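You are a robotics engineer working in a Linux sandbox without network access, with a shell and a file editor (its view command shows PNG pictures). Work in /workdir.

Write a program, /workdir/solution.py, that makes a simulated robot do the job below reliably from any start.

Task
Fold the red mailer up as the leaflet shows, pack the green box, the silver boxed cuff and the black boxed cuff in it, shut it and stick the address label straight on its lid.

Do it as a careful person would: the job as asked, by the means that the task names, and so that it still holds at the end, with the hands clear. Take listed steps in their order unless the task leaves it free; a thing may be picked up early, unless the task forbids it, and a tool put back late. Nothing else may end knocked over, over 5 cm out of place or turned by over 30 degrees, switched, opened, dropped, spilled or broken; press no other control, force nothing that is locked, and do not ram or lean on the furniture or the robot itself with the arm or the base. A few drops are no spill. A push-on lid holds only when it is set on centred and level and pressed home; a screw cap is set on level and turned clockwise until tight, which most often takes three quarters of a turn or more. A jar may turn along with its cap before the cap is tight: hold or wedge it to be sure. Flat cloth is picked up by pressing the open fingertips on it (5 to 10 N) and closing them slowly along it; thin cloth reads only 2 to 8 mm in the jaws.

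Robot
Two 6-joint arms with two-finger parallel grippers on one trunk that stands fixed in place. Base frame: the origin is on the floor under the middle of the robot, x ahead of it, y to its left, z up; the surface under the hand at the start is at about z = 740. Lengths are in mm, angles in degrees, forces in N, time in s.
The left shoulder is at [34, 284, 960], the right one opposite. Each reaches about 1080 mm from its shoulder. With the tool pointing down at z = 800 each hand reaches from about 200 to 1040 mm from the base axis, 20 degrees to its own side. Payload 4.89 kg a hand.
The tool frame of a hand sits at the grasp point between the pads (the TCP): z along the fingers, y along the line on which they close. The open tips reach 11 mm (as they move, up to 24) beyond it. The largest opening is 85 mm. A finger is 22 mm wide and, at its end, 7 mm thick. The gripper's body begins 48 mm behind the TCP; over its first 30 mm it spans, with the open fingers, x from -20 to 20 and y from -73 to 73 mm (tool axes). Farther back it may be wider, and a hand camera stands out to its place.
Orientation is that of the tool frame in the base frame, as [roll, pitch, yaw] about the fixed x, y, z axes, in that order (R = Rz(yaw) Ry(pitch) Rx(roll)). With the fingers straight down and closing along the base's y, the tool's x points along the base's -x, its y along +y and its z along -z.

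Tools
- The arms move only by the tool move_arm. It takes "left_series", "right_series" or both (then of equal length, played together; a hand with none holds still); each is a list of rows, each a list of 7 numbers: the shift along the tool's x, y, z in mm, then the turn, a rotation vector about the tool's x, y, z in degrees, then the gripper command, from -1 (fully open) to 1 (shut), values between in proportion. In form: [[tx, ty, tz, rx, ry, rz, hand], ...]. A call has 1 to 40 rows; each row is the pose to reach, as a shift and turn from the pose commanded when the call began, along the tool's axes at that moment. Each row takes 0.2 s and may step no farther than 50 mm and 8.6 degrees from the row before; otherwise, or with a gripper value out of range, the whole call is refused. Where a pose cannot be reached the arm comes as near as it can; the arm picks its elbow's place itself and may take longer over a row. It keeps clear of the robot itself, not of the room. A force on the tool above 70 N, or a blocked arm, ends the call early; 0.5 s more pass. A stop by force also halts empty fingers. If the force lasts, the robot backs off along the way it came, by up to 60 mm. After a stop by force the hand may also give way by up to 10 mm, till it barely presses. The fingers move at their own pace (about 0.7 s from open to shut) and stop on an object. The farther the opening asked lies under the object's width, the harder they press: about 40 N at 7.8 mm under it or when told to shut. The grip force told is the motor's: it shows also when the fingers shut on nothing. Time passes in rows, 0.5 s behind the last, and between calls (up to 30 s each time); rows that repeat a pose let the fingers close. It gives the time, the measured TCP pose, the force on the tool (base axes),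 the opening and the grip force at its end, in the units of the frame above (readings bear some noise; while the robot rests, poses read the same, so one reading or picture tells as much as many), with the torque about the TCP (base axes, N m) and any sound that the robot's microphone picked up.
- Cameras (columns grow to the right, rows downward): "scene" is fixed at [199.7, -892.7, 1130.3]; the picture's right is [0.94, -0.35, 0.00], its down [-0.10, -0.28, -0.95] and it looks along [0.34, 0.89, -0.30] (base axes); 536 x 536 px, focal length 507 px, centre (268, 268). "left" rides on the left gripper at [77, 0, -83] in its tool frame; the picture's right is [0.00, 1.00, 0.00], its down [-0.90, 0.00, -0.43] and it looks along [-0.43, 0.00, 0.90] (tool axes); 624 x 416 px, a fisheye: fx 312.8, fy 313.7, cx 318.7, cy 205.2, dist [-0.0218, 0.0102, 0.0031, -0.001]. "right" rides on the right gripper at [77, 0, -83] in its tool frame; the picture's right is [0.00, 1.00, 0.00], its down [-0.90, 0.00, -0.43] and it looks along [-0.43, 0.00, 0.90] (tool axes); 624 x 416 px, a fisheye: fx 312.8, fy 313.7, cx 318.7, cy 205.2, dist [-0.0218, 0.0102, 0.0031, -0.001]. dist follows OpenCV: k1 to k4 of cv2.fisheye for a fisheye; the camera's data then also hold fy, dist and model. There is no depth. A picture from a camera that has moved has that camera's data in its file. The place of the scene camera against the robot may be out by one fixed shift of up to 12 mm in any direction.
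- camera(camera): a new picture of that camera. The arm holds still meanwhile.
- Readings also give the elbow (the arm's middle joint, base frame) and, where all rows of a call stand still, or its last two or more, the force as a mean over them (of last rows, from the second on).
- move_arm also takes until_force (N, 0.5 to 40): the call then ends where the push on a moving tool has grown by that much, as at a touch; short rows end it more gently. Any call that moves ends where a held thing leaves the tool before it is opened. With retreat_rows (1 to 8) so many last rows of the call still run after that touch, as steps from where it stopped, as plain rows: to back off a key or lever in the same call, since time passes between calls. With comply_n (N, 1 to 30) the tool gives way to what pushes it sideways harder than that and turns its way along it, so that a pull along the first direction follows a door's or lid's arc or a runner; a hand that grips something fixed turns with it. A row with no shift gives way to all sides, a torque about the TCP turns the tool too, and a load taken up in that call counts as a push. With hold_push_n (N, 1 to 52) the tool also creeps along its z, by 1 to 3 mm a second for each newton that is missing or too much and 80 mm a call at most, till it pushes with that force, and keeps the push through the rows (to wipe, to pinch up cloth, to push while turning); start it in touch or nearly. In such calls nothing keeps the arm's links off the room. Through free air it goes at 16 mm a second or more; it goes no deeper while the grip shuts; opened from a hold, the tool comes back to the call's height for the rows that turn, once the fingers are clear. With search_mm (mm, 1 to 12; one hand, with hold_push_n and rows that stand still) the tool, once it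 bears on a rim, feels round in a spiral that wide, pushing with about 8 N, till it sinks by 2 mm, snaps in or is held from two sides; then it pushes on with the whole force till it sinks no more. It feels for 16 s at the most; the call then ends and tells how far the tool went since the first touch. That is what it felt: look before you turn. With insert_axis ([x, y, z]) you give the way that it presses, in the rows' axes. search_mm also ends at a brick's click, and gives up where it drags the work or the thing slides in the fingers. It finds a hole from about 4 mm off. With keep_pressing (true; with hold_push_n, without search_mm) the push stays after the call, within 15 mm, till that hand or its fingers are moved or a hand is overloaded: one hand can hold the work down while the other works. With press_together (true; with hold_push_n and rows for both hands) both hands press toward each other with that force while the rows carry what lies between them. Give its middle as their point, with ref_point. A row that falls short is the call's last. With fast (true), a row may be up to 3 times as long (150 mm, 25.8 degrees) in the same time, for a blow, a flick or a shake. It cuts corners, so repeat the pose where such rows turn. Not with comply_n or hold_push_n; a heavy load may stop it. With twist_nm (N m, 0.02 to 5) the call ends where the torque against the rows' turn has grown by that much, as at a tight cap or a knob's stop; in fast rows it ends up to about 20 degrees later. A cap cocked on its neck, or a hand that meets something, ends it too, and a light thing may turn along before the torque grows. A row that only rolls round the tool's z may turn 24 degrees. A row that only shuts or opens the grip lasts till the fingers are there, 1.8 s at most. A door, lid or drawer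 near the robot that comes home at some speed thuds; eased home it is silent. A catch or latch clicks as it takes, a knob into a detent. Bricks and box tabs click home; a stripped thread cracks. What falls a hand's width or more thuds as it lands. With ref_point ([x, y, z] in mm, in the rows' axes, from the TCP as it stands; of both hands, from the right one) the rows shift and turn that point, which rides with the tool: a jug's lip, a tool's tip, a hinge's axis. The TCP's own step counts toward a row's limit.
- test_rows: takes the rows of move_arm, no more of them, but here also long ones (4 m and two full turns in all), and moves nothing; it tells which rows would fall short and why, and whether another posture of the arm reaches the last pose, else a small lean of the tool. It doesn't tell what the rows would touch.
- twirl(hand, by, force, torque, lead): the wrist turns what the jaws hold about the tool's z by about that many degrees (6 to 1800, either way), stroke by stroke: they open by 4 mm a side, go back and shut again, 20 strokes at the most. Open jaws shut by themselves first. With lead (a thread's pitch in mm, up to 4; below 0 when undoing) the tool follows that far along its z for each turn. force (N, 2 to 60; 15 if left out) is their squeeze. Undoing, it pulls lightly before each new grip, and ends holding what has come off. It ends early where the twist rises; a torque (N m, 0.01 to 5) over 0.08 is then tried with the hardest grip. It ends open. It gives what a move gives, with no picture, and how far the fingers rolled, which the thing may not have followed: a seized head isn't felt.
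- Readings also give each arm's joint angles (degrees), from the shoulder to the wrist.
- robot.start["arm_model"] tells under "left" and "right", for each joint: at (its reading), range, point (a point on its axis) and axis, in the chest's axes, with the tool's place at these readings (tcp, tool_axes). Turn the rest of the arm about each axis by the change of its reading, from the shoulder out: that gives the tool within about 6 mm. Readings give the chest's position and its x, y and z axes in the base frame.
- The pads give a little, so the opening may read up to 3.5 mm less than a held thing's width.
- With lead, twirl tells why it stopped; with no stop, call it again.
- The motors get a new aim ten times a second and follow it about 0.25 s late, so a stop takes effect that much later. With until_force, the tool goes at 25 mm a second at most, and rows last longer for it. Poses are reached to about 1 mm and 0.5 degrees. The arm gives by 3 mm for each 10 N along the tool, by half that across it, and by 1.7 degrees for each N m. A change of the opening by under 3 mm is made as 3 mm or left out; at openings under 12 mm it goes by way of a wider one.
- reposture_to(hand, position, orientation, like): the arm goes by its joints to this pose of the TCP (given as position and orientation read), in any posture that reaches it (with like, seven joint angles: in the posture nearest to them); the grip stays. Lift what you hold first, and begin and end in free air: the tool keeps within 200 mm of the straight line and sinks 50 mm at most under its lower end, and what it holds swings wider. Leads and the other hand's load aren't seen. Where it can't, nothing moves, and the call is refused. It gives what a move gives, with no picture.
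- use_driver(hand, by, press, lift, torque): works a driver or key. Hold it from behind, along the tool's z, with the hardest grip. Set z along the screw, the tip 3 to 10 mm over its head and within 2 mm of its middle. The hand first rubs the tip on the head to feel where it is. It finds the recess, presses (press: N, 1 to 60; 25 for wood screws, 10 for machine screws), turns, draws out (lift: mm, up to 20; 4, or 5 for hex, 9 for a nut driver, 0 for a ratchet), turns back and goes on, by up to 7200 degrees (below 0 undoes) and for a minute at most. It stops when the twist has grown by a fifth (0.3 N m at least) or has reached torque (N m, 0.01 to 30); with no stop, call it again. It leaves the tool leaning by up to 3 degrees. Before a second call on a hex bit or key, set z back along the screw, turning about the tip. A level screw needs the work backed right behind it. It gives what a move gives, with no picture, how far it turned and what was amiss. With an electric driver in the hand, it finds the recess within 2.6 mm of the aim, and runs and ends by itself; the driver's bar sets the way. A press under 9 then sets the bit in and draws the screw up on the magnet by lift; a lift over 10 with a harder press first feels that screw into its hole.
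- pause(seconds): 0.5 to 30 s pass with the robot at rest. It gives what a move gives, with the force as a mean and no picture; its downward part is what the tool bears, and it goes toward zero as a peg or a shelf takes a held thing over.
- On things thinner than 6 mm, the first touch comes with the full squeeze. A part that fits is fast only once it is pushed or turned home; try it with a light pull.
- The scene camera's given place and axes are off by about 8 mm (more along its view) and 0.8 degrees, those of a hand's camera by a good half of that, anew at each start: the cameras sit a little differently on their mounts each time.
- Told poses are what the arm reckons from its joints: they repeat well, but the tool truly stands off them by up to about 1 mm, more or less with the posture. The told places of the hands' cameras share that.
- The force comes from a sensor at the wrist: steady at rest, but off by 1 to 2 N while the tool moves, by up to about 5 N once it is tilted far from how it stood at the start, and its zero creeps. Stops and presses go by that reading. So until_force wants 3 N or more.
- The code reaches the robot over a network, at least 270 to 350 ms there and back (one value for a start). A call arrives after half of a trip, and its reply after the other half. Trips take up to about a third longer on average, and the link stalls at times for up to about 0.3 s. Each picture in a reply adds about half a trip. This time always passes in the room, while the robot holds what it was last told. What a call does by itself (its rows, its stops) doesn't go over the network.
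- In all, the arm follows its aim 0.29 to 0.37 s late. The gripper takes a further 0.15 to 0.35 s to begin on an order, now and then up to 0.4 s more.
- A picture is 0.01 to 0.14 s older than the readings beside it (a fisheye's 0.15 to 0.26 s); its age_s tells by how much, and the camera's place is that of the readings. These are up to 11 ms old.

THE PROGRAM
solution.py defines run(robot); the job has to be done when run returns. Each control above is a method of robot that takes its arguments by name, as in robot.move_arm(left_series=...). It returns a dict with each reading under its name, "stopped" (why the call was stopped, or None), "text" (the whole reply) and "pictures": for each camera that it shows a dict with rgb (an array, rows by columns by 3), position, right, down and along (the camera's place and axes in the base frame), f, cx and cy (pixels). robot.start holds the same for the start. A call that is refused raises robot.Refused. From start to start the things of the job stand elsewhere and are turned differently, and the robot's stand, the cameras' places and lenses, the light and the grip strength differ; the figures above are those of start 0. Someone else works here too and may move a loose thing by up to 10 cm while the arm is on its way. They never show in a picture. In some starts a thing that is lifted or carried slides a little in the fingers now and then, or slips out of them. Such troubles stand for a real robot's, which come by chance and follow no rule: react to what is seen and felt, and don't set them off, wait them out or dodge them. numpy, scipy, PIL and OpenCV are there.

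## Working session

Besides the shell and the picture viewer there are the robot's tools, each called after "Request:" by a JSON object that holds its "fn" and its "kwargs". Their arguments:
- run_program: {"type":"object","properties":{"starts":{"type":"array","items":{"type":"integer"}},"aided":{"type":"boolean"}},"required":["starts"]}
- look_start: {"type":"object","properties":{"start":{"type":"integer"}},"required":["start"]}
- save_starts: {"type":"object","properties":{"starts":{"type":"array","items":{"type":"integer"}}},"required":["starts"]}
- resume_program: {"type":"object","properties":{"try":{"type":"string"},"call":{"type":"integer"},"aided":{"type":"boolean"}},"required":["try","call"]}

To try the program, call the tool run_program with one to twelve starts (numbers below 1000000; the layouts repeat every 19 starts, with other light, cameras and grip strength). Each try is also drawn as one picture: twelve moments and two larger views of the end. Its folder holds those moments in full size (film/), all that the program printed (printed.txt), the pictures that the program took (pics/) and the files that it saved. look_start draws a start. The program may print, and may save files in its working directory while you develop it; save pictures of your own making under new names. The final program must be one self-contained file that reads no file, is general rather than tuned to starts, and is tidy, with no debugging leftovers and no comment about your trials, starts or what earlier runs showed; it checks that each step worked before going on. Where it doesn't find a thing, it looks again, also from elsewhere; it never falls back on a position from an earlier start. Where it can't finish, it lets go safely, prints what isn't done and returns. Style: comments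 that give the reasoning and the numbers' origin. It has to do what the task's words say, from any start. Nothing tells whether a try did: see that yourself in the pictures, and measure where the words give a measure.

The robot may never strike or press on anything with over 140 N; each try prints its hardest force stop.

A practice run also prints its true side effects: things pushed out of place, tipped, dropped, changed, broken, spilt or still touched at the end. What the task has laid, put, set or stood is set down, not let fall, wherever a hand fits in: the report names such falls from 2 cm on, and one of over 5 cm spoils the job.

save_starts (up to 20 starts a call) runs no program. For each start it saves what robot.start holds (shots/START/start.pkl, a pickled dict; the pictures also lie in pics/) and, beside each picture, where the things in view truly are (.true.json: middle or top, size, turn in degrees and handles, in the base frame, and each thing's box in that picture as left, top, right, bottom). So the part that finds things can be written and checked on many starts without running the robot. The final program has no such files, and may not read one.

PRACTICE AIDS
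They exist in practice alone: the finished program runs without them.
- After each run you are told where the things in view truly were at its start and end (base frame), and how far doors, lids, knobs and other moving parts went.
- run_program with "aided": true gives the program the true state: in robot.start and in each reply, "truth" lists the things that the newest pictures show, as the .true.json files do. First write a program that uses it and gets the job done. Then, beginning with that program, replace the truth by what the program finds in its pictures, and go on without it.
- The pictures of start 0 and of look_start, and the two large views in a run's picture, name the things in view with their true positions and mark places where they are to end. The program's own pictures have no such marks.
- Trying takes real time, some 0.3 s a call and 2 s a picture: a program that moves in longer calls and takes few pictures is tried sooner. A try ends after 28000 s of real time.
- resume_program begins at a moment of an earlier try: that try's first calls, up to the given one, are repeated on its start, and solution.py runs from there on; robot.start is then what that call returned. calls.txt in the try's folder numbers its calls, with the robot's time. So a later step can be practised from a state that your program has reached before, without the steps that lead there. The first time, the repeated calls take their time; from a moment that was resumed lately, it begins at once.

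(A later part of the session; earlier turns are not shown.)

```bash
cd /workdir && cat src/p2.py src/p2b.py
```

```text
# ------------------------------------------------------------------------------------------ models

class Prism:
    """A convex outline with a thickness. Its sides show its colour unless they are cut card."""

    def __init__(self, outline, low, high, cut=lambda middle: False, spacing=6.0):
        a = np.array(outline, float)
        b = np.roll(a, -1, 0)
        out = (b - a)[:, ::-1] * (1, -1) / np.linalg.norm(b - a, axis=1)[:, None]
        out *= np.sign(np.sum(out * (a - a.mean(0)), 1))[:, None]
        self.normals = np.vstack([Z, -Z, np.column_stack([out, np.zeros(len(a))])])
        self.offsets = np.r_[high, -low, np.sum(out * a, 1)]
        self.coloured = np.array([True, True] + [not cut(m) for m in (a + b) / 2])
        edges = [(vec(*p, z), vec(*q, z)) for p, q in zip(a, b) for z in (low, high)]
        edges += [(vec(*p, low), vec(*p, high)) for p in a]
        # Evenly spaced points on the edges, and the edge's direction at each.
        spread = [(p + (q - p) * (k + 0.5) / n, unit(q - p)) for p, q in edges
                  for n in [int(np.linalg.norm(q - p) / spacing)] for k in range(n)]
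        self.points, self.along = map(np.array, zip(*spread))
        # A coarse grid of points within, for the wide search.
        grid = np.stack(np.meshgrid(*[np.arange(u + 2 * spacing, v, 4 * spacing)
                                      for u, v in zip(a.min(0), a.max(0))]), -1).reshape(-1, 2)
        grid = grid[(grid @ out.T < self.offsets[2:]).all(1)]
        self.within = np.column_stack([grid, np.full(len(grid), (low + high) / 2)])

    def hit(self, origin, rays):
        """Distance at which each ray enters (inf for a miss), and whether it meets colour there."""
        closing = self.normals @ rays.T
        t = (self.offsets - self.normals @ origin)[:, None] / np.where(closing == 0, 1e-9, closing)
        entry = np.where(closing < 0, t, -np.inf)
        near, far = entry.max(0), np.where(closing >= 0, t, np.inf).min(0)
        return np.where((near < far) & (near > 0), near, np.inf), self.coloured[entry.argmax(0)]


def rectangle(x0, x1, y0, y1):
    return [(x0, y0), (x1, y0), (x1, y1), (x0, y1)]


def blank():
    """The die-cut blank lying flat, as measured: name -> (parent, point on crease, axis, outline).

    A positive turn about the axis folds a panel the way the leaflet shows, 90 degrees being home.
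    """
    tuck = [(275, 97), (325, 97), (336.3, 93.6), (343.6, 86), (346.4, 75)]
    panels = {
        'floor': (None, None, None, rectangle(-66.5, 66.5, -113, 113)),
        'front': ('floor', (-66.5, 0), Y, rectangle(-146, -66.5, -110, 110)),
        'back': ('floor', (66.5, 0), -Y, rectangle(66.5, 145.5, -110, 110)),
        'lid': ('back', (145.5, 0), -Y, rectangle(145.5, 275, -102, 102)),
        'tuck': ('lid', (275, 0), -Y, tuck + [(x, -y) for x, y in tuck[::-1]]),
    }
    ear = [(70.5, 110), (143, 110), (141.3, 146.5), (127.5, 172), (70.5, 172)]
    wing = [(148, 102), (267.7, 102), (243, 171), (201.5, 171), (174.5, 151.4), (157.6, 132), (151, 119)]
    for side, name in HAND.items():
        for part, parent, crease, outline in (
                ('front ear', 'front', 110, [(-x, y) for x, y in ear]),
                ('back ear', 'back', 110, ear),
                ('wing', 'lid', 102, wing),
                ('outer', 'floor', 113, rectangle(-67.5, 67.5, 113, 192)),
                ('rim', f'{name} outer', 192, rectangle(-63, 63, 192, 199)),
                ('inner', f'{name} rim', 199, [(-63, 199), (63, 199), (60.7, 276), (-60.7, 276)])):
            panels[f'{name} {part}'] = (parent, (0, side * crease), side * X,
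                                        [(x, side * y) for x, y in outline])
    return panels


class Model:
    """A thing that stands on the table. Its state is x, y, yaw and then the angles of its creases."""

    def __init__(self, colour, prisms, black_hides=True):
        """black_hides: an edge against black is taken for a gripper's and not for the thing's own."""
        self.colour, self.prisms, self.black_hides = colour, prisms, black_hides

    def places(self, state):
        """Rotation and offset of each prism in the base frame."""
        return [(rot(Z, state[2]), vec(*state[:2], TABLE))] * len(self.prisms)


class Mailer(Model):
    def __init__(self, colour):
        self.panels = blank()
        self.creases = list(self.panels)[1:]
        prisms = []
        for name, (_, _, _, outline) in self.panels.items():
            folds = [(vec(*point), axis) for other, (parent, point, axis, _) in self.panels.items()
                     if parent and name in (other, parent)]
            prisms.append(Prism(outline, -1.5, 1.5, lambda middle: all(
                abs((middle - point) @ axis[1::-1]) > 0.1 for point, axis in folds)))
        super().__init__(colour, prisms)

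    def places(self, state):
        at = {'floor': (rot(Z, state[2]), vec(*state[:2], TABLE + 1.5))}
        for name, angle in zip(self.creases, state[3:]):
            parent, point, axis, _ = self.panels[name]
            (R, offset), turn, point = at[parent], rot(axis, angle), vec(*point, 0)
            at[name] = R @ turn, offset + R @ (point - turn @ point)
        return list(at.values())


# Colour tests. Each is positive on its colour and negative elsewhere, whatever the brightness.
# Red against green is 0.35 or more on the card and under 0.15 on the wood and on cut edges.

WOOD_TINT = vec(1.2, 1, 0.73)       # the table's mean colour in neutral light


def contrast(rgb, a, b):
    return (rgb[..., a] - rgb[..., b]) / (rgb[..., a] + rgb[..., b] + 20)


def red(rgb):
    return contrast(rgb, 0, 1) - 0.26


def green(rgb):
    """Glare can bleach the box to as much red as green; wood always has more red."""
    return np.minimum(contrast(rgb, 1, 0) + 0.015, contrast(rgb, 1, 2) - 0.03)


def white(rgb):
    return np.minimum((rgb.min(-1) - 150) / 255, 0.08 - np.abs(contrast(rgb, 0, 2)))


def wood(rgb):
    return np.minimum(0.14 - np.abs(contrast(rgb, 0, 2) - 0.28), 0.2 - contrast(rgb, 0, 1))


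def black(rgb):
    """The grippers: dark and without colour."""
    return np.minimum((95 - rgb.max(-1)) / 255, 0.12 - np.abs(contrast(rgb, 0, 2)))


def block(size):
    return Prism(rectangle(-size[0] / 2, size[0] / 2, -size[1] / 2, size[1] / 2), 0, size[2], spacing=3.0)


MAILER = Mailer(red)
GREEN_BOX = Model(green, [block(GREEN)])


def sheet(height):
    """The label lying level at this height."""
    half = LABEL / 2
    return Model(white, [Prism(rectangle(-half, half, -half, half), height - 0.2, height, spacing=3.0)], False)


# ------------------------------------------------------------------------------------------ vision

class View:
    """A picture and its camera. mount is the camera's error: a shift and a turn in its own axes."""

    def __init__(self, name, picture, mount):
        self.name, self.lens, self.mount = name, picture, mount
        self.rgb = np.asarray(picture['rgb'], np.float32)
        self.focal = vec(picture['f'], picture.get('fy') or picture['f'])
        self.centre = vec(picture['cx'], picture['cy'])
        self.dist = picture['dist'] if picture.get('model') == 'fisheye' else None
        self.told_axes = np.column_stack([picture[k] for k in ('right', 'down', 'along')])

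    def place(self):
        return (self.lens['position'] + self.told_axes @ self.mount[:3],
                self.told_axes @ cv2.Rodrigues(np.radians(self.mount[3:]))[0])

    def stretch(self, angle):
        return 1 + sum(k * angle ** (2 * n + 2) for n, k in enumerate(self.dist))

    def project(self, points):
        origin, axes = self.place()
        p = (points - origin) @ axes
        if self.dist is None:
            return self.centre + self.focal * p[..., :2] / np.maximum(p[..., 2:], 1)
        off_axis = np.linalg.norm(p[..., :2], axis=-1, keepdims=True) + 1e-9
        angle = np.minimum(np.arctan2(off_axis, p[..., 2:]), 1.5)
        return self.centre + self.focal * p[..., :2] / off_axis * angle * self.stretch(angle)

    def rays(self, pixels):
        q = (pixels - self.centre) / self.focal
        depth = np.ones_like(q[..., :1])
        if self.dist is not None:
            angle = radius = np.linalg.norm(q, axis=-1, keepdims=True) + 1e-9
            for _ in range(4):
                angle = radius / self.stretch(angle)
            q, depth = q / radius * np.sin(angle), np.cos(angle)
        return np.concatenate([q, depth], -1) @ self.place()[1].T

    def on_level(self, pixels, height):
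        """Where the rays through these pixels are at that height over the table."""
        origin, rays = self.place()[0], self.rays(pixels)
        return origin + rays * (TABLE + height - origin[2]) / np.minimum(rays[..., 2:], -1e-6)

    def shows(self, pixels):
        """The fisheye's corners are blind from 1.06 focal lengths out."""
        inside = ((pixels > 3) & (pixels < vec(*self.rgb.shape[1::-1]) - 4)).all(-1)
        return inside & (np.linalg.norm((pixels - self.centre) / self.focal, axis=-1) < 1.03)

    def sample(self, pixels, image=None):
        """Values at a two-dimensional array of pixel positions; zero outside the picture."""
        return cv2.remap(self.rgb if image is None else image, pixels.astype(np.float32), None,
                         cv2.INTER_LINEAR)


class Outline:
    """The points at which a model's colour should end in a view, and where it is seen to end."""

    def __init__(self, model, state, view, reach):
        self.model, self.view = model, view
        self.part = np.concatenate([np.full(len(p.points), k) for k, p in enumerate(model.prisms)])
        self.points = np.vstack([p.points for p in model.prisms])
        places = model.places(state)
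        world = self.world(places)
        along = np.vstack([p.along @ R.T for p, (R, _) in zip(model.prisms, places)])
        self.pixels = view.project(world)
        step = view.project(world + along) - self.pixels
        self.normal = step[:, ::-1] * (1, -1) / (np.linalg.norm(step, axis=1, keepdims=True) + 1e-9)
        self.keep(view.shows(self.pixels) & (np.linalg.norm(step, axis=1) > 0.15))
        self.keep(self.borders(places))
        self.measure(reach)

    def world(self, places):
        R, offset = map(np.array, zip(*places))
        return np.einsum('nij,nj->ni', R[self.part], self.points) + offset[self.part]

    def keep(self, which):
        self.part, self.points = self.part[which], self.points[which]
        self.pixels, self.normal = self.pixels[which], self.normal[which]

    def across(self, offsets):
        return self.pixels[:, None] + self.normal[:, None] * np.asarray(offsets)[:, None]

    def borders(self, places):
        """Cast rays beside each point: it counts if its own colour lies on one side only."""
        rays = self.view.rays(self.across((-2.5, -0.4, 0.4, 2.0))).reshape(-1, 3)
        origin = self.view.place()[0]
        hits = [p.hit(R.T @ (origin - offset), rays @ R) for p, (R, offset) in zip(self.model.prisms, places)]
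        depth, coloured = map(np.array, zip(*hits))
        first = depth.argmin(0)
        lit = (coloured & np.isfinite(depth))[first, np.arange(len(rays))].reshape(-1, 4)
        own = first.reshape(-1, 4) == self.part[:, None]
        outward = (lit == (True, True, False, False)).all(1) & own[:, 1]
        inward = (lit == (False, False, True, True)).all(1) & own[:, 2]
        self.normal[inward] *= -1
        return outward | inward

    def measure(self, reach):
        """miss: pixels from each point outward to the colour's end (nan if none within reach)."""
        offsets = np.arange(-reach - 2.5, reach + 2.6, 0.5)
        self.miss, self.hidden = np.zeros(0), np.zeros(0, bool)
        if not len(self.pixels):
            return
        rgb = self.view.sample(self.across(offsets))
        lit = self.model.colour(rgb) > 0
        ends = lit[:, 4:-6] & lit[:, 2:-8] & ~lit[:, 5:-5] & ~lit[:, 6:-4]
        at = np.where(ends, np.abs(offsets[4:-6] + 0.25), np.inf).argmin(1) + 4
        near = rgb[np.arange(len(at))[:, None], at[:, None] + np.arange(-4, 6)]
        # Blur mixes the two colours; the share of the inner one places the edge within a pixel.
        change = near[:, 0] - near[:, -1]
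        share = np.einsum('nkc,nc->nk', near - near[:, -1:], change) / (np.sum(change ** 2, 1)[:, None] + 1)
        miss = offsets[at - 4] - 0.25 + 0.5 * np.clip(share, 0, 1).sum(1)
        middle = len(offsets) // 2
        self.hidden = (black(rgb[:, middle - 4:middle + 5:4]) > 0).any(1)
        true = ends.any(1)
        if self.model.black_hides:
            true &= (black(near[:, -1]) < 0) & ~self.hidden
        else:
            self.hidden &= ~true
        self.miss = np.where(true, miss, np.nan)

    def shift(self, places):
        """How far outward the points lie if the model (or the camera) is placed otherwise."""
        return np.sum((self.view.project(self.world(places)) - self.pixels) * self.normal, 1)


def fit(model, state, doubt, views, reaches=(12, 8, 5, 3, 2, 2), mounts=()):
    """Pull a model onto the colour's edges. doubt is the standard deviation of each state value.

    mounts lists (mount, doubt) for cameras whose errors are to be found along with it, in place.
    """
    state = np.array(state, float)
    unknowns = [(values, k, d[k]) for values, d in [(state, doubt), *mounts] for k in np.flatnonzero(d)]
    start = np.array([values[k] for values, k, _ in unknowns])
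    prior = np.array([d for _, _, d in unknowns]) ** -2.0
    for reach in reaches:
        outlines = [Outline(model, state, view, reach) for view in views]
        miss = np.concatenate([o.miss for o in outlines])
        columns = []
        for values, k, _ in unknowns:
            values[k] += 0.01
            places = model.places(state)
            columns.append(np.concatenate([o.shift(places) for o in outlines]) / 0.01)
            values[k] -= 0.01
        seen = np.isfinite(miss)
        slopes, miss = np.array(columns).T[seen], miss[seen]
        pull = prior * (start - [values[k] for values, k, _ in unknowns])
        step = np.zeros(len(unknowns))
        for _ in range(3):
            # Neighbouring points share their errors, so each counts as if it were good to 2 pixels.
            weighted = slopes.T / (1 + ((miss - slopes @ step) / (0.35 * reach)) ** 2) / 4
            step = np.linalg.solve(weighted @ slopes + np.diag(prior), weighted @ miss + pull)
        for (values, k, _), change in zip(unknowns, step):
            values[k] += change
    return state


def support(model, state, views, reach=2):
    """For each prism, the number of its outline points that are confirmed and that are in sight."""
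    found, sight = np.zeros((2, len(model.prisms)))
    for view in views:
        outline = Outline(model, state, view, reach)
        np.add.at(found, outline.part, np.isfinite(outline.miss))
        np.add.at(sight, outline.part, ~outline.hidden)
    return found, sight


def search(model, state, views, span, turn):
    """Slide and turn the model over a coarse grid to where most of it lies on its colour."""
    steps = np.arange(-span, span + 1, span / 12)
    shifts = np.stack(np.meshgrid(steps, steps, 0), -1).reshape(-1, 1, 3)
    best = -np.inf, state
    # Other colours count against a place; a gripper, which may hide the thing, counts for nothing.
    votes = [np.where(model.colour(v.rgb) > 0, 1, np.where(black(v.rgb) > 0, 0, -1)).astype(np.float32)
             for v in views]
    for yaw in state[2] + np.arange(-turn, turn + 1, 5):
        turned = np.r_[state[:2], yaw, state[3:]]
        points = shifts + np.vstack([p.within @ R.T + offset
                                     for p, (R, offset) in zip(model.prisms, model.places(turned))])
        score = sum(v.sample(v.project(points), vote).sum(1) for v, vote in zip(views, votes))
        if score.max() > best[0]:
            turned[:2] += shifts[score.argmax(), 0, :2]
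            best = score.max(), turned
    return best[1]


def grid(place, xs, ys, height):
    """Points on a level grid in the axes of a thing at this x, y and yaw."""
    return vec(*place[:2], TABLE + height) + np.stack(np.meshgrid(xs, ys, 0), -1)[:, :, 0] @ rot(Z, place[2]).T


def find_frames(view, centre, span):
    """Look for the gold frame round the top of a cuff's glass case, within span of centre.

    Gives (score, x, y, yaw), the best first. A frame scores 0.5 to 0.8 and other things under 0.2.
    """
    light = cv2.blur(view.rgb[..., 0], (15, 15)) + 20
    image = np.dstack([(view.rgb[..., 1] - view.rgb[..., 2]) / light, black(view.rgb) < 0]).astype(np.float32)

    def scores(place, half, cell):
        steps = np.arange(-int(half / cell), int(half / cell) + 1) * cell
        plane = grid(place, steps, steps, CUFF[2] - 1)
        yellow, clear = np.moveaxis(view.sample(view.project(plane), image), -1, 0)
        # The bars are 2 mm wide, so their middles lie 1 mm within the case's size.
        long, short, aside = (round(mm / cell) for mm in (CUFF[0] / 2 - 1, CUFF[1] / 2 - 1, 3.5))
        bars = []
        for axis, window, offset in ((0, (2 * long - 3, 1), short), (1, (1, 2 * short - 3), long)):
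            # A bar is yellower than both its sides along its whole length.
            ridge = yellow - np.maximum(np.roll(yellow, aside, axis), np.roll(yellow, -aside, axis))
            bar = cv2.blur(np.clip(12 * ridge, -0.5, 1) * clear, window) / (cv2.blur(clear, window) + 0.3)
            bars += [np.roll(bar, offset, axis), np.roll(bar, -offset, axis)]
        # The best bar is left out, so that one strong line, like the table's edge, scores nothing.
        inner = (slice(long + aside, -long - aside),) * 2
        return np.sort(bars, 0)[:3].mean(0)[inner], plane[inner][..., :2]

    peaks = []
    for yaw in range(0, 180, 4):
        score, places = scores((*centre, yaw), span + 46, 1.5)
        top = (score == cv2.dilate(score, np.ones((15, 15), np.uint8))) & (score > 0.12)
        peaks += [(value, *place, yaw) for value, place in zip(score[top], places[top])]
    found = []
    for _, x, y, yaw in sorted(peaks, reverse=True):
        if len(found) < 4 and all(np.hypot(x - f[1], y - f[2]) > 45 for f in found):
            found.append(max((score.max(), *places.reshape(-1, 2)[score.argmax()], a)
                             for a in range(yaw - 3, yaw + 4) for score, places in [scores((x, y, a), 50, 0.75)]))
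    return sorted(found, reverse=True)


def find_patches(model, size, height, view):
    """Places where a thing of one colour, with a top of that size and height, fits the view.

    Gives (share of its outline confirmed, x, y, yaw), the best first.
    """
    found = []
    mask = cv2.morphologyEx((model.colour(view.rgb) > 0).astype(np.uint8), cv2.MORPH_OPEN, np.ones((2, 2)))
    for contour in cv2.findContours(mask, cv2.RETR_EXTERNAL, cv2.CHAIN_APPROX_NONE)[0]:
        points = view.on_level(contour[:, 0].astype(float), height)[:, :2].astype(np.float32)
        centre, sides, yaw = cv2.minAreaRect(points)
        # Side faces make a patch larger than the top, and a finger in front makes it smaller.
        if len(contour) > 40 and 0.5 * size[1] < min(sides) and 0.7 * size[0] < max(sides) < 1.3 * size[0] + 20:
            for turn in (0,) if size[0] == size[1] else (0, 45, 90, 135):
                state = fit(model, (*centre, yaw + turn), vec(20, 20, 20), [view], (16, 12, 8, 5, 3, 2))
                confirmed, sight = support(model, state, [view], 3)
                found.append((confirmed.sum() / (sight.sum() + 10), *state))
    return sorted(found, reverse=True)


def greenness(view, place):
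    """Green against red on the green box's greener faces: about 0.3, and 0 on pale look-alikes."""
    xs, ys = (np.linspace(-0.45 * side, 0.45 * side, 9) for side in GREEN[:2])
    rgb = [view.sample(view.project(grid(place, xs, ys, height))) for height in (2, GREEN[2])]
    return np.percentile(contrast(np.array(rgb), 1, 0), 85)


def shine(view, place, height):
    """Brightness of a thing's middle over that of the table; it tells silver from black."""
    middle = np.linspace(-14, 14, 15)
    rgb = view.sample(view.project(grid(place, middle, middle, height - 12)))
    return rgb.mean() / view.rgb[wood(view.rgb) > 0].mean()


def feeder_share(view, place):
    """How much of the feeder's grey top shows where it should: beyond the label, and at its sides."""
    patches = [grid(place, np.linspace(57, 85, 5), np.linspace(-50, 50, 11), FEEDER[2]),
               grid(place, np.linspace(-18, 50, 11), (-55, 55), FEEDER[2])]
    rgb = np.vstack([view.sample(view.project(points)).reshape(-1, 3) for points in patches])
    return np.mean((rgb.max(1) < 175) & (rgb.max(1) > 5) & (contrast(rgb, 0, 2) < 0.08))
```

```bash
cd /workdir && cat src/p3.py src/p4.py
```

```text
# -------------------------------------------------------------------------------------------- arms

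# A waypoint is (TCP position, orientation, opening); None leaves that part as it is.
STAY = (None, None, None)


def jaws(gap):
    return None, None, gap


class Arms:
    """Turns waypoints in the base frame into the robot's rows, and keeps track of what was asked."""

    def __init__(self, robot):
        self.robot, self.reply = robot, robot.start
        self.aim = {hand: (*self.felt_aim(hand), min(self.gap(hand), 85)) for hand in HAND.values()}
        self.carrying = None

    def pose(self, hand):
        turn = Rotation.from_euler('xyz', self.reply[f'{hand}_orientation'], degrees=True)
        return vec(*self.reply[f'{hand}_position']), turn.as_matrix()

    def force(self, hand):
        return vec(*self.reply[f'{hand}_force'])

    def gap(self, hand):
        return self.reply[f'{hand}_finger_gap']

    def felt_aim(self, hand):
        """The commanded pose as reckoned from the readings: the arm gives like a spring."""
        (position, R), force = self.pose(hand), self.force(hand)
        if np.linalg.norm(force) > 4:
            position = position - R @ (vec(0.15, 0.15, 0.35) * (R.T @ force))
        return position, R

    def rows(self, hand, waypoints):
        origin, axes, _ = self.aim[hand]
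        return [[*((position - origin) @ axes).tolist(),
                 *Rotation.from_matrix(axes.T @ R).as_rotvec(degrees=True).tolist(),
                 float(np.clip(1 - 2 * gap / 85, -1, 1))] for position, R, gap in waypoints]

    def subdivide(self, ways, step, turn):
        """Cut the hands' ways, leg by leg in time with each other, into steps that fit one row."""
        now, steps = {hand: self.aim[hand] for hand in ways}, {hand: [] for hand in ways}
        for leg in range(max(map(len, ways.values()))):
            goal = {hand: [old if new is None else new for old, new in zip(now[hand], way[min(leg, len(way) - 1)])]
                    for hand, way in ways.items()}
            count = 1
            for hand in ways:
                arc = [blend(now[hand][1], goal[hand][1], k / 8) for k in range(9)]
                count = max(count, np.linalg.norm(goal[hand][0] - now[hand][0]) / step,
                            sum(map(angle_between, arc, arc[1:])) / turn)
            count = int(np.ceil(count - 1e-6))
            for hand in ways:
                (p0, R0, g0), (p1, R1, g1) = now[hand], goal[hand]
                steps[hand] += [(p0 + (p1 - p0) * f, blend(R0, R1, f), g0 + (g1 - g0) * f)
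                                for f in np.arange(1, count + 1) / count]
            now = goal
        return steps

    def play(self, ways, step=40, turn=8, **options):
        """Move one hand or both along their waypoints. True if the touch asked for ended it."""
        steps = self.subdivide(ways, step, turn)
        while any(steps.values()):
            self.reply = self.robot.move_arm(
                **{f'{hand}_series': self.rows(hand, way[:40]) for hand, way in steps.items()}, **options)
            stop = self.reply['stopped'] or ''
            goals = {hand: way[:40][-1] for hand, way in steps.items()}
            for hand, (position, R, gap) in goals.items():
                felt = self.felt_aim(hand)
                astray = np.linalg.norm(self.force(hand)) < 4 and np.linalg.norm(felt[0] - position) > 2
                self.aim[hand] = (*felt, gap) if stop or astray or 'hold_push_n' in options else goals[hand]
            if 'left the tool' in stop:
                if self.carrying:
                    raise Slip(f'the {self.carrying[1]} slipped out')
                # Card that springs off a finger is reported in the same way, and does no harm.
                done = int(re.search(r'row (\d+)', stop)[1]) - 1
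                return self.play({hand: way[done:] for hand, way in steps.items()}, step, turn, **options)
            if 'as much as was asked' in stop:
                return True
            if stop:
                raise Trouble(stop)
            for hand, (position, R, _) in goals.items():
                felt = self.felt_aim(hand)
                short = np.linalg.norm(felt[0] - position) > 14 or angle_between(felt[1], R) > 10
                if short and 'hold_push_n' not in options:
                    self.aim[hand] = (*felt, self.aim[hand][2])
                    raise Trouble(f'the {hand} hand cannot reach its goal')
            steps = {hand: way[40:] for hand, way in steps.items()}
        return False

    def move(self, hand, *waypoints, **options):
        return self.play({hand: waypoints}, **options)

    def rise(self, hand, height):
        position = self.aim[hand][0]
        if position[2] < TABLE + height - 1:
            self.move(hand, (vec(*position[:2], TABLE + height), None, None))

    def press(self, hand, force, direction=-Z, rows=6, **options):
        """Creep along a direction of the base frame until the push has this force."""
        axis = self.aim[hand][1].T @ unit(direction)
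        self.move(hand, *[STAY] * rows, hold_push_n=force, insert_axis=axis.tolist(), **options)

    def reaches(self, hand, *waypoints):
        return 'every row is in reach' in self.robot.test_rows(
            **{f'{hand}_series': self.rows(hand, waypoints)})['text']

    def pinch(self, hand):
        """Shut the jaws on card. One 3 mm layer reads as 1 mm or more, and no card as less."""
        self.move(hand, jaws(0), STAY)
        if not 1 < self.gap(hand) < 6:
            raise Trouble(f'the {hand} hand missed the card')

    def withdraw(self):
        """Put down and let go whatever is held, and draw both hands up out of the work."""
        if self.carrying:
            hand, self.carrying = self.carrying[0], None
            self.move(hand, (vec(*self.aim[hand][0][:2], TABLE), None, None), until_force=4)
        for hand in HAND.values():
            position, R = self.pose(hand)
            if self.gap(hand) > 1:
                self.move(hand, (position, R, min(85, self.gap(hand) + 20)), STAY)
            self.move(hand, (position - 60 * R[:, 2], R, None), step=15)
            self.rise(hand, 220)


# -------------------------------------------------------------------------------------------- eyes

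class Thing:
    """Something to pack: who fetches it, the fingertip heights to grip it at, and its x, y, yaw."""

    def __init__(self, name, hand, size, heights):
        self.name, self.hand, self.size, self.heights = name, hand, size, heights
        self.place = None
        self.shine = 0.0


class Eyes(Arms):
    """Keeps track of the mailer and finds the loose things."""

    def __init__(self, robot):
        super().__init__(robot)
        self.mounts = {camera: np.zeros(6) for camera in CAMERAS}
        self.gains = {}
        self.place = None
        self.angles = dict.fromkeys(MAILER.creases, 0.0)
        self.green = Thing('green box', 'left', GREEN, (4, 10))
        self.cuffs = [Thing('boxed cuff', 'right', CUFF, (40, 52)) for _ in range(2)]

    @property
    def origin(self):
        return vec(*self.place[:2], TABLE)

    @property
    def axes(self):
        return rot(Z, self.place[2])

    def tip(self, point, R, gap=0, offset=(0, 0)):
        """Waypoint that puts the fingertips' plane, at this offset in it, on a point of the mailer frame."""
        R = self.axes @ R
        return self.origin + self.axes @ vec(*point) - R @ vec(*offset, tip_reach(gap)), R, gap

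    def tip_point(self, hand, offset=(0, 0)):
        position, R = self.pose(hand)
        return (position + R @ vec(*offset, tip_reach(min(85, self.gap(hand)))) - self.origin) @ self.axes

    def view(self, camera):
        """A new picture, its colour cast taken out by bringing the table to a set tint."""
        view = View(camera, self.robot.camera(camera=camera)['pictures'][camera], self.mounts[camera])
        table = view.rgb[wood(view.rgb) > 0]
        if camera not in self.gains and len(table) > 20000:
            tint = np.median(table, 0)
            self.gains[camera] = (WOOD_TINT * tint[1] / tint).astype(np.float32)
        view.rgb = view.rgb * self.gains.get(camera, 1)
        return view

    def survey(self):
        """Find the flat blank, and use its known outline to find how each camera sits on its mount."""
        flat = np.zeros(len(MAILER.creases))
        for _ in range(3):
            views = [self.view(camera) for camera in CAMERAS]
            card = np.vstack([v.on_level(np.argwhere(red(v.rgb) > 0)[:, ::-1], 3) for v in views])
            if len(card) > 2000:
                # The middle of the blank's area lies some 70 mm toward the lid from the floor's.
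                state = search(MAILER, np.r_[np.median(card, 0)[:2] - (70, 0), 0, flat], views, 180, 45)
                self.place = state[:3]
                # Turning the hands a quarter each way tells a camera's shift from the blank's.
                for yaw, left, right, height, tilt in ((0, 190, -190, 250, 0), (-90, 100, -230, 220, 0),
                                                       (90, 230, -100, 220, 0), (0, 150, -150, 200, -25)):
                    self.play({hand: [self.tip((70, y, height), lean(tilt, 0, yaw), 85)]
                               for hand, y in (('left', left), ('right', right))})
                    views += [self.view('left'), self.view('right')]
                doubt = np.r_[20, 20, 10, flat]
                state = fit(MAILER, state, doubt, views[:5], (20, 14, 10))
                # The doubts of the mounts are the errors that the data sheet allows.
                mounts = [(self.mounts[camera], np.repeat((12, 0.8) if camera == 'scene' else (4, 0.5), 3))
                          for camera in CAMERAS]
                state = fit(MAILER, state, doubt, views, (16, 12, 8, 5, 3, 2, 2), mounts)
                self.place = state[:3]
                if all(self.agreement(state, [v for v in views if v.name == camera]) > 0.65 for camera in CAMERAS):
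                    return
                for mount in self.mounts.values():
                    mount[:] = 0
            self.play({hand: [(vec(520, side * 200, TABLE + 320), DOWN, 85)] for side, hand in HAND.items()})
        raise Trouble('the flat mailer is not to be seen')

    @staticmethod
    def agreement(state, views):
        confirmed, sight = support(MAILER, state, views)
        return confirmed.sum() / (sight.sum() + 30)

    def settle(self, place, views, creases):
        """Fit the mailer near this place, trying the named creases through their whole range."""
        state = np.r_[place, list(self.angles.values())]
        doubt = np.r_[8, 8, 3, np.full(len(self.angles), 1.0)]
        for crease in ('back', 'lid'):
            doubt[3 + MAILER.creases.index(crease)] = 3
        state = fit(MAILER, state, doubt, views)
        for crease in creases:
            k = 3 + MAILER.creases.index(crease)

            def merit(angle):
                confirmed, sight = support(MAILER, np.r_[state[:k], angle, state[k + 1:]], views, 3)
                return 2 * confirmed.sum() - sight.sum() - 0.05 * abs(angle - self.angles[crease])

            low, high, step = (-70, 131, 5) if 'ear' in crease else (-48 if crease == 'lid' else -6, 118, 3)
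            state[k] = max([state[k], *range(low, high, step)], key=merit)
            doubt[k] = 4
        return fit(MAILER, state, doubt, views, (6, 4, 3, 2, 2)) if creases else state

    def look(self, *creases):
        """Update the mailer's place, and measure the named creases."""
        views = [self.view(camera) for camera in CAMERAS]
        state = self.settle(self.place, views, creases)
        # A true fit has about 0.85 of its outline confirmed; less means it may have been moved.
        if self.agreement(state, views) < 0.72:
            other = self.settle(search(MAILER, state, views, 132, 30)[:3], views, creases)
            state = max(state, other, key=lambda s: self.agreement(s, views))
            if self.agreement(state, views) < 0.5:
                raise Trouble('the mailer does not look as it should')
        self.place = state[:3]
        self.angles.update({crease: state[3 + MAILER.creases.index(crease)] for crease in creases})

    def check_unmoved(self):
        before = self.place
        self.look()
        if (np.abs(self.place - before) > (12, 12, 4)).any():
            raise Trouble('the mailer has moved')

    def viewpoints(self, hand, near=None):
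        """Yield a picture from where the hand is, then from ever more places over its side of the table."""
        yield self.view(hand)
        side = 1 if hand == 'left' else -1
        spots = [] if near is None else [(*near[:2], 0), (near[0] + 60, near[1], 40)]
        spots += [(x, side * y, yaw) for yaw in (0, -60 * side)
                  for x, y in ((540, 300), (400, 330), (700, 330), (560, 500), (480, 120))]
        for x, y, yaw in spots:
            # 310 mm clears both the raised lid and the leaflet.
            spot = vec(x, y, TABLE + 310), lean(yaw=yaw), 85
            if self.reaches(hand, spot):
                self.rise(hand, 310)
                self.move(hand, spot)
                yield self.view(hand)

    def find(self, thing):
        for view in self.viewpoints(thing.hand, thing.place):
            if thing is self.green:
                places = [vec(*f[1:]) for f in find_patches(GREEN_BOX, GREEN, GREEN[2], view)
                          if f[0] > 0.6 and greenness(view, f[1:]) > 0.04][:1]
            else:
                below = self.pose(thing.hand)[0]
                others = [cuff.place for cuff in self.cuffs if cuff is not thing and cuff.place is not None]
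                places = [vec(*f[1:]) for f in find_frames(view, below[:2], max(120, below[2] - TABLE))
                          if f[0] > 0.3 and all(np.linalg.norm(f[1:3] - other[:2]) > 40 for other in others)]
            if places:
                near = places[0] if thing.place is None else thing.place
                thing.place = min(places, key=lambda place: np.linalg.norm(place[:2] - near[:2]))
                thing.shine = shine(view, thing.place, thing.size[2])
                return
        raise Trouble(f'the {thing.name} is not to be seen')

    def find_label(self):
        """The label's x, y and yaw on its feeder. Its x axis points away from the overhanging edge."""
        for view in self.viewpoints('left'):
            for share, x, y, yaw in find_patches(sheet(FEEDER[2]), (LABEL, LABEL), FEEDER[2], view):
                dark, yaw = max((feeder_share(view, (x, y, a)), a) for a in yaw % 90 + vec(-180, -90, 0, 90))
                if share > 0.75 and dark > 0.75:
                    return vec(x, y, yaw)
        raise Trouble('the label is not to be seen')
```

```bash
cd /workdir && cat src/p5.py
```

```text
# ----------------------------------------------------------------------------------------- folding

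# Where the mailer is folded: both arms reach all round it, clear of the leaflet and the feeder.
FOLDING_PLACE = vec(500, -170)
# Where it is shut: the left arm can lay the label there while the right one stands over the lid.
LABELLING_PLACE = vec(520, -70)

HALF_DEPTH = 66.5                   # middle of the floor to the front and back creases
WALL = 79                           # floor crease to lid crease
LID = 129.5                         # lid crease to tuck crease


class Folder(Eyes):
    """A crease springs back to about 0.6 of the farthest fold, less 8 degrees. So each panel that
    has to stay upright is folded to about 165 degrees before it is let go."""

    def hover(self):
        """Bring both hands to where their cameras see the mailer from either side."""
        for hand in HAND.values():
            self.rise(hand, 200)
        self.play({hand: [self.tip((-20, side * 175, 200), DOWN)] for side, hand in HAND.items()})

    def inspect(self, *creases):
        self.hover()
        try:
            self.look(*creases)
        except Trouble:
            self.play({hand: [self.tip((-60, side * 230, 310), DOWN, 85)] for side, hand in HAND.items()})
            self.look(*dict.fromkeys(('front', 'back', 'lid') + creases))
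            self.hover()

    def make_sure(self, limits, step, *arguments):
        """Repeat a step, which skips what is done already, until its creases stand within limits."""
        for _ in range(3):
            try:
                step(*arguments)
                finished = True
            except (Trouble, self.robot.Refused) as trouble:
                print(f'{step.__name__}: {trouble}')
                finished = False
                self.withdraw()
            self.inspect(*limits)
            wrong = {crease: round(self.angles[crease]) for crease, (low, high) in limits.items()
                     if not low <= self.angles[crease] <= high}
            if finished and not wrong:
                return
            if wrong:
                print(f'{step.__name__}: creases out of place: {wrong}')
        raise Trouble(f'{step.__name__} does not succeed')

    def hold(self, hand, x, y, R, force, height=120):
        """Pin the mailer to the table with shut fingers, which go on pressing until they are moved."""
        self.move(hand, self.tip((x, y, height), R))
        if height > WALL:
            self.check_unmoved()
        corner = 11 * abs(R[2, 0]) + 7 * abs(R[2, 1])
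        self.move(hand, self.tip((x, y, 14 + corner), R))
        if not self.move(hand, self.tip((x, y, -6), R), until_force=5):
            raise Trouble('no table is felt under the mailer')
        self.press(hand, force, keep_pressing=True)
        self.check_unmoved()

    def hold_floor(self, side):
        """Pin the floor with the far hand, to work on this side."""
        R = lean(0, -8 * side, 90 * side)
        self.recentre(FOLDING_PLACE)
        self.play({HAND[side]: [self.tip((-20, side * 230, 150), DOWN)],
                   HAND[-side]: [self.tip((-5, -side * 75, 130), R)]})
        self.hold(HAND[-side], 0, -side * 55, R, 30)

    def slide(self, hand, x, y):
        """Move the hand so that the mailer, if it follows, comes to lie here, square to the robot."""
        position, R, _ = self.aim[hand]
        back = self.axes.T
        self.move(hand, (vec(x, y, TABLE) + back @ (position - self.origin), back @ R, None), step=20, turn=3)
        self.place = vec(x, y, 0)

    def recentre(self, goal):
        """Drag the mailer by its raised front wall if it is not where the arms need it."""
        def at(height, gap=40):
            return self.tip((-HALF_DEPTH, -35, height), lean(yaw=90), gap)

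        for _ in range(3):
            if np.linalg.norm(self.place[:2] - goal) < 10 and abs(self.place[2]) < 2.5:
                return
            self.move('right', at(180), at(95))
            self.check_unmoved()
            if not self.move('right', at(54), until_force=4):
                self.move('right', at(54, 16), step=3)
                self.pinch('right')
                self.slide('right', *goal)
                self.move('right', at(54), STAY)
            self.inspect()
        raise Trouble('the mailer does not come to its place')

    def lift_edge(self, hand, crease, edge, inward, radius, arc=45):
        """Get a finger under a flat panel: push its pad against the cut edge and swing up in an arc.

        Returns the function that puts that fingertip at (distance in from the edge, height, tilt).
        """
        upright = frame(-Z, inward)
        if upright[0, 0] > 0:
            upright = frame(-Z, -inward)
        outer = -np.sign(inward @ upright[:, 1]) / 2

        def at(distance, height, tilt=3.5, gap=78):
            R = rot(np.cross(Z, inward), -tilt) @ upright
            return self.tip(edge + inward * distance + Z * height, R, gap, (0, outer * gap))

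        def push(since):
            return (since - self.force(hand)) @ self.axes @ inward

        self.move(hand, at(-10, 120))
        # The pad's friction lifts the edge once it bears on it with 4 N or more.
        for preload in (4, 5.5, 7) if self.angles[crease] < 9 else ():
            self.move(hand, at(-10, 8))
            free = self.force(hand)
            self.move(hand, at(-10, -6), until_force=3)
            level = self.tip_point(hand, (0, outer * 78))[2] + 0.3
            self.move(hand, at(-7, level + 0.8), at(-4, level))
            distance, clear = -4, self.force(hand)
            while push(clear) < preload and distance < 12:
                distance += 1
                self.move(hand, at(distance, level))
            self.move(hand, *[at(distance + radius - (radius - 1.5 * share) * c, level + (radius - 1.5 * share) * s)
                              for share in (1 / 3, 2 / 3, 1) for c, s in [cos_sin(arc * share)]])
            if push(free) > 2:
                break
            self.move(hand, at(-10, 60))
        self.move(hand, at(-8, 0.6 * radius, 12), at(-10, 20, 30), at(-4, 7, 40))
        return at

    def raise_back(self):
        """Fold the back wall by its lid: pinch the right wing and carry the lid over the floor."""
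        if self.angles['back'] > 20:
            return
        along = 68

        def wing(wall, lid, fold, gap=0, slant=35, out=0):
            """Jaws on the wing, with the wall and the lid at these slopes and the wing folded so far."""
            (cw, sw), (cl, sl), (cf, sf) = cos_sin(wall), cos_sin(lid), cos_sin(fold)
            up_lid, normal = vec(cl, 0, sl), vec(-sl, 0, cl)
            outward = normal * sf - Y * cf
            z = -(np.array([outward, up_lid]).T @ cos_sin(slant))
            point = vec(HALF_DEPTH + WALL * cw, -102, 1.5 + WALL * sw) + along * up_lid + 39 * outward - out * z
            return self.origin + self.axes @ point, self.axes @ frame(z, Y * sf + normal * cf), gap

        self.play({'left': [self.tip((200, 120, 200), DOWN)], 'right': [self.tip((200, -150, 200), DOWN, 78)]})
        self.hold('left', 226, 20, lean(0, 10), 20)
        at = self.lift_edge('right', 'right wing', vec(226, -168, 0), Y, 66)
        self.angles['right wing'] = 15
        self.rise('left', 60)
        self.hold('left', -44, 20, lean(-20, 10, -30), 30, 60)
        self.move('right', at(14, 7, 40), at(24, 10, 30),
                  wing(0, 0, 75, 78, 15, -4), wing(0, 0, 78, 50), wing(0, 0, 80, 16))
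        self.pinch('right')
        self.angles['right wing'] = 79
        # With the wing in hand, slide the blank square and away from the leaflet.
        self.rise('left', 60)
        self.move('left', self.tip((-20, 120, 200), DOWN))
        self.look()
        self.slide('right', max(self.place[0] - 15, min(self.place[0], 380)), FOLDING_PLACE[1] - 5)
        self.look()
        self.hold('left', -44, 20, lean(-20, 10, -30), 30)
        # The wing unfolds on the way, which keeps the wrist within its range.
        self.move('right', *[wing(*k) for k in (
            (15, 15, 76), (30, 30, 68), (45, 44, 56), (60, 58, 42), (75, 68, 27), (90, 78, 12),
            (103, 83, 5), (115, 88, 0), (135, 96, -8), (150, 100, -15), (163, 100, -15))])
        self.press('right', 33, self.axes @ vec(-0.2, 0, -1), 10)
        along += (self.pose('right')[0] - wing(163, 100, -15)[0])[2]
        self.move('right', *[wing(*k) for k in (
            (160, 100, -15), (145, 98, -12), (130, 92, -8), (110, 80, 0), (90, 63, 0))])
        self.move('left', self.tip((-50, 25, 60), lean(-20, 10, -30)), self.tip((-30, 120, 200), DOWN))
        self.move('right', wing(90, 63, 0, 50), STAY, wing(90, 63, 0, 50, out=70))
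        self.angles.update({'back': 82, 'lid': -29, 'right wing': 1, 'left back ear': -36, 'right back ear': -36})

    def push_back(self):
        """Push the mailer out by its back wall, so that the front wall can be reached from outside."""
        def at(x, height):
            return self.tip((x, 0, height), lean(-20), 80, (-11, 0))

        self.move('left', at(40, 120))
        self.check_unmoved()
        self.move('left', at(50, 14), at(HALF_DEPTH, 14))
        self.slide('left', max(FOLDING_PLACE[0], self.place[0] + 5), self.place[1])
        self.move('left', at(45, 16), at(20, 120))

    def raise_front(self):
        """Raise the front wall by its left ear, then push it over from outside."""
        def ear(wall, fold, gap=0, slant=40, out=0):
            (cw, sw), (cf, sf) = cos_sin(wall), cos_sin(fold)
            up_wall, normal = vec(-cw, 0, sw), vec(sw, 0, cw)
            outward = Y * cf + normal * sf
            z = -(np.array([outward, up_wall]).T @ cos_sin(slant))
            point = vec(-HALF_DEPTH, 110, 1.5) + 52 * up_wall + 39 * outward - out * z
            return self.origin + self.axes @ point, self.axes @ frame(z, Y * sf - normal * cf), gap

        def push(wall, radius=62):
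            c, s = cos_sin(wall)
            R = lean(-np.interp(wall, (120, 170), (42, 25)), np.interp(wall, (90, 150), (0, 15)), -90)
            return self.tip((-HALF_DEPTH - radius * c - 1.5 * s, 60, 1.5 + radius * s - 1.5 * c), R, 0, (0, 7))

        if self.angles['front'] > 85:
            return
        if self.angles['front'] < 28:
            self.play({'left': [self.tip((-100, 140, 150), DOWN, 78)],
                       'right': [self.tip((-20, -230, 190), DOWN), self.tip((-105, -30, 130), lean(0, -10))]})
            self.hold('right', -105, -20, lean(0, -10), 20)
            at = self.lift_edge('left', 'left front ear', vec(-100, 170, 0), -Y, 60)
            self.angles['left front ear'] = 15
            self.rise('right', 60)
            self.hold('right', 36, -45, lean(-8, -6), 35, 60)
            self.move('left', at(14, 7, 40), at(24, 10, 30), ear(0, 75, 78, 15, -2), ear(0, 78, 50), ear(0, 80, 16))
            self.pinch('left')
            self.move('left', *[ear(*k) for k in (
                (15, 78), (30, 72), (45, 62), (60, 50), (75, 35), (88, 20), (98, 6), (98, 6),
                (88, -8), (80, -22), (80, -22), (68, -5))])
            self.move('left', ear(68, -5, 50), STAY, ear(68, -5, 50, out=70))
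        else:
            self.hold('right', 36, -45, lean(-8, -6), 35)
        self.move('left', self.tip((-150, 200, 130), lean(-20, 20)), self.tip((-180, 120, 100), lean(-35, 10, -70)),
                  push(25, 120), push(25, 70), *map(push, (38, 50, 65, 80, 95, 110, 125)))
        # The last part presses the ears flat on the table; a loaded fingertip has to slide slowly.
        self.move('left', *map(push, range(128, 161, 2)))
        self.press('left', 35, self.axes @ vec(0.1, 0, -1), 8)
        self.move('left', *[push(wall, 64) for wall in (155, 140, 125, 110, 95, 80)], push(70, 110))
        self.angles.update({'front': 92, 'left front ear': -41, 'right front ear': -41})

    def fold_ear(self, side, end):
        """Sweep an ear inward with the shut fingers. end is +1 at the back and -1 at the front."""
        hand = HAND[side]

        def at(fold, height=24, radius=47):
            c, s = cos_sin(fold)
            along, normal = vec(-end * s, side * c, 0), vec(end * c, side * s, 0)
            # The hand leans away from the walls, and at the back also from the lid's wing.
            if end > 0:
                R = lean(np.interp(fold, (-20, 40, 130, 170), (12, 0, -10, -11)),
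                         side * np.interp(fold, (0, 45, 90, 130, 170), (53, 46, 36, 24, 10)))
            else:
                R = rot(Z, -side * np.clip(fold, -45, 0)) @ lean(
                    np.interp(fold, (0, 50, 130, 170), (-14, 0, 10, 11)),
                    side * np.interp(fold, (-20, 50, 90, 130, 170), (0, 34, 36, 24, 10)))
            point = vec(end * HALF_DEPTH, side * 110, height) + radius * along + clearance(R, normal) * normal
            return self.tip(point, R)

        if end > 0:
            behind = (70, 260, 130), (132, 215, 60), (132, 146, 24), (110, 150, 24), (90, 155, 24)
            self.move(hand, *[self.tip((x, side * y, z), lean(8, side * 53)) for x, y, z in behind], step=30)
        else:
            self.move(hand, at(-20, 110, 100), at(-64, 100, 52), at(-62, 24, 52))
        self.move(hand, *map(at, range(0 if end > 0 else -50, 171, 10)), step=30)
        self.move(hand, at(150), at(130), at(105), at(80), at(70, 24, 55), at(70, 110, 90))

    def fold_ears(self, side):
        ears = {end: f'{HAND[side]} {name} ear' for end, name in ((1, 'back'), (-1, 'front'))}
        self.hold_floor(side)
        for end, ear in ears.items():
            if self.angles[ear] < 75:
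                self.fold_ear(side, end)
                self.angles[ear] = 87

    def straighten_walls(self):
        """Folding the ears has pushed both walls outward; bring them upright again."""
        def front(x, height):
            return self.tip((x, -75, height), lean(-12, -10), 0, (-11, 0))

        def top(wall, lid, behind=11, up=-18):
            """Fingertips behind the tuck flap's edge, which is 201 mm up the lid."""
            (cw, sw), (cl, sl) = cos_sin(wall), cos_sin(wall + lid)
            return self.tip((HALF_DEPTH + WALL * cw + 201.5 * cl + behind, -65, 1.5 + WALL * sw + 201.5 * sl + up), DOWN)

        self.hold_floor(-1)
        self.move('right', front(-100, 120), front(-100, 45), front(-72, 45), front(-63, 45), STAY,
                  front(-72, 45), front(-100, 45), front(-100, 120))
        now = self.angles['back'], self.angles['lid']
        self.move('right', self.tip((-60, -200, 200), DOWN), self.tip((40, -200, 300), DOWN),
                  top(*now, 30, 80), top(*now, 30))
        self.move('right', *[top(*k) for k in np.linspace(now, (92, -18), 6)], top(92, -4), STAY, step=20)
        self.move('right', top(92, -18, 14), top(92, -18, 14, 50), self.tip((40, -200, 330), DOWN))
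        self.angles.update(front=91, back=87, lid=-17)

    def fold_side(self, side):
        """Stand a side wall up, roll its inner part over the ears and latch it in the floor."""
        hand = HAND[side]

        def upper(slope, radius):
            """The back of the inner finger against the wall, this far out from the floor's crease."""
            c, s = cos_sin(slope)
            return self.tip((0, side * (113 + radius * c), radius * s), lean(0, side * 45), 66, (0, -side * 36.5))

        def astride(y, height, tilt, gap):
            """The outer finger's pad against the wall, while the inner one rolls the rest over."""
            return self.tip((0, side * y, height), lean(0, side * tilt), gap, (0, side * gap / 2))

        self.hold_floor(side)
        if self.angles[f'{hand} outer'] < 20:
            at = self.lift_edge(hand, f'{hand} inner', vec(0, side * 277, 0), -side * Y, 80, 40)

            def under(slope, radius, tilt=35, gap=78):
                c, s = cos_sin(slope)
                return at(164 - radius * c, radius * s, tilt, gap)

            # After a first fold past upright the wall rests at 45 degrees, with room under it.
            self.move(hand, at(14, 7, 40), at(26, 18, 40), under(20, 135, 40), under(35, 130, 40), under(50, 125),
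                      under(65, 122), under(80, 120), under(95, 118), under(106, 113, gap=45))
            self.move(hand, under(95, 118, gap=45), under(85, 122), under(65, 130), under(50, 150), under(45, 190, 40))
        if self.angles[f'{hand} outer'] < 80:
            self.move(hand, upper(40, 165), upper(45, 125), upper(60, 118), upper(75, 116))
            self.move(hand, upper(90, 115), upper(105, 113))
            self.move(hand, astride(117, 60, 42, 64))
            self.move(hand, *[astride(116, height, tilt, gap) for height, tilt, gap in (
                (62, 25, 58), (58, 12, 52), (52, 4, 46), (46, 0, 38), (46, 0, 38), (40, 0, 24), (40, 0, 24), (30, 0, 24))])
        else:
            self.move(hand, self.tip((0, side * 104, 130), DOWN, 60), self.tip((0, side * 104, 30), DOWN, 60), step=10)
        self.angles.update({f'{hand} outer': 90, f'{hand} rim': 94, f'{hand} inner': 86,
                            f'{hand} front ear': 90, f'{hand} back ear': 90})
        self.latch(side)

    def latch(self, side):
        """Bear on the rim with the gripper's palm, sweep the tabs over their slots and press them in.

        The hand rocks about the palm, so the inner finger swings the inner wall out. The tabs rub
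        on the floor meanwhile, which is why the palm bears lightly at first.
        """
        hand = HAND[side]
        self.move(hand, self.tip((0, side * 112, 24), DOWN, 34))
        self.move(hand, self.tip((0, side * 112, 5), DOWN, 34), until_force=6)
        for tilt in (12, 16, 20):
            position, R, _ = self.aim[hand]
            rocked = self.axes @ lean(0, -side * tilt)
            self.move(hand, (position + 48 * (rocked - R)[:, 2], rocked, None), STAY,
                      turn=1.5, hold_push_n=8, insert_axis=(R.T @ -Z).tolist())
            clicked = 'click' in self.reply['text']
            self.press(hand, 45, rows=8)
            clicked |= 'click' in self.reply['text']
            if clicked:
                break
        self.move(hand, (self.pose(hand)[0] + 3 * Z, self.axes @ DOWN, None))
        self.rise(hand, 130)
        if not clicked:
            raise Trouble('the tabs do not click')

    def fold_tray(self):
        self.inspect()
        self.make_sure({'back': (70, 100), 'lid': (-45, 5), 'right wing': (-6, 40)}, self.raise_back)
        self.make_sure({}, self.push_back)
        self.make_sure({'front': (85, 100)}, self.raise_front)
        for side, hand in HAND.items():
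            self.make_sure({'front': (65, 100), 'back': (55, 100), 'lid': (-45, 5), f'{hand} back ear': (75, 105),
                            f'{hand} front ear': (75, 105)}, self.fold_ears, side)
        self.make_sure({'front': (86, 97), 'back': (82, 97), 'lid': (-35, 5)}, self.straighten_walls)
        for side in (-1, 1):
            self.make_sure({f'{HAND[side]} outer': (84, 96)}, self.fold_side, side)
```

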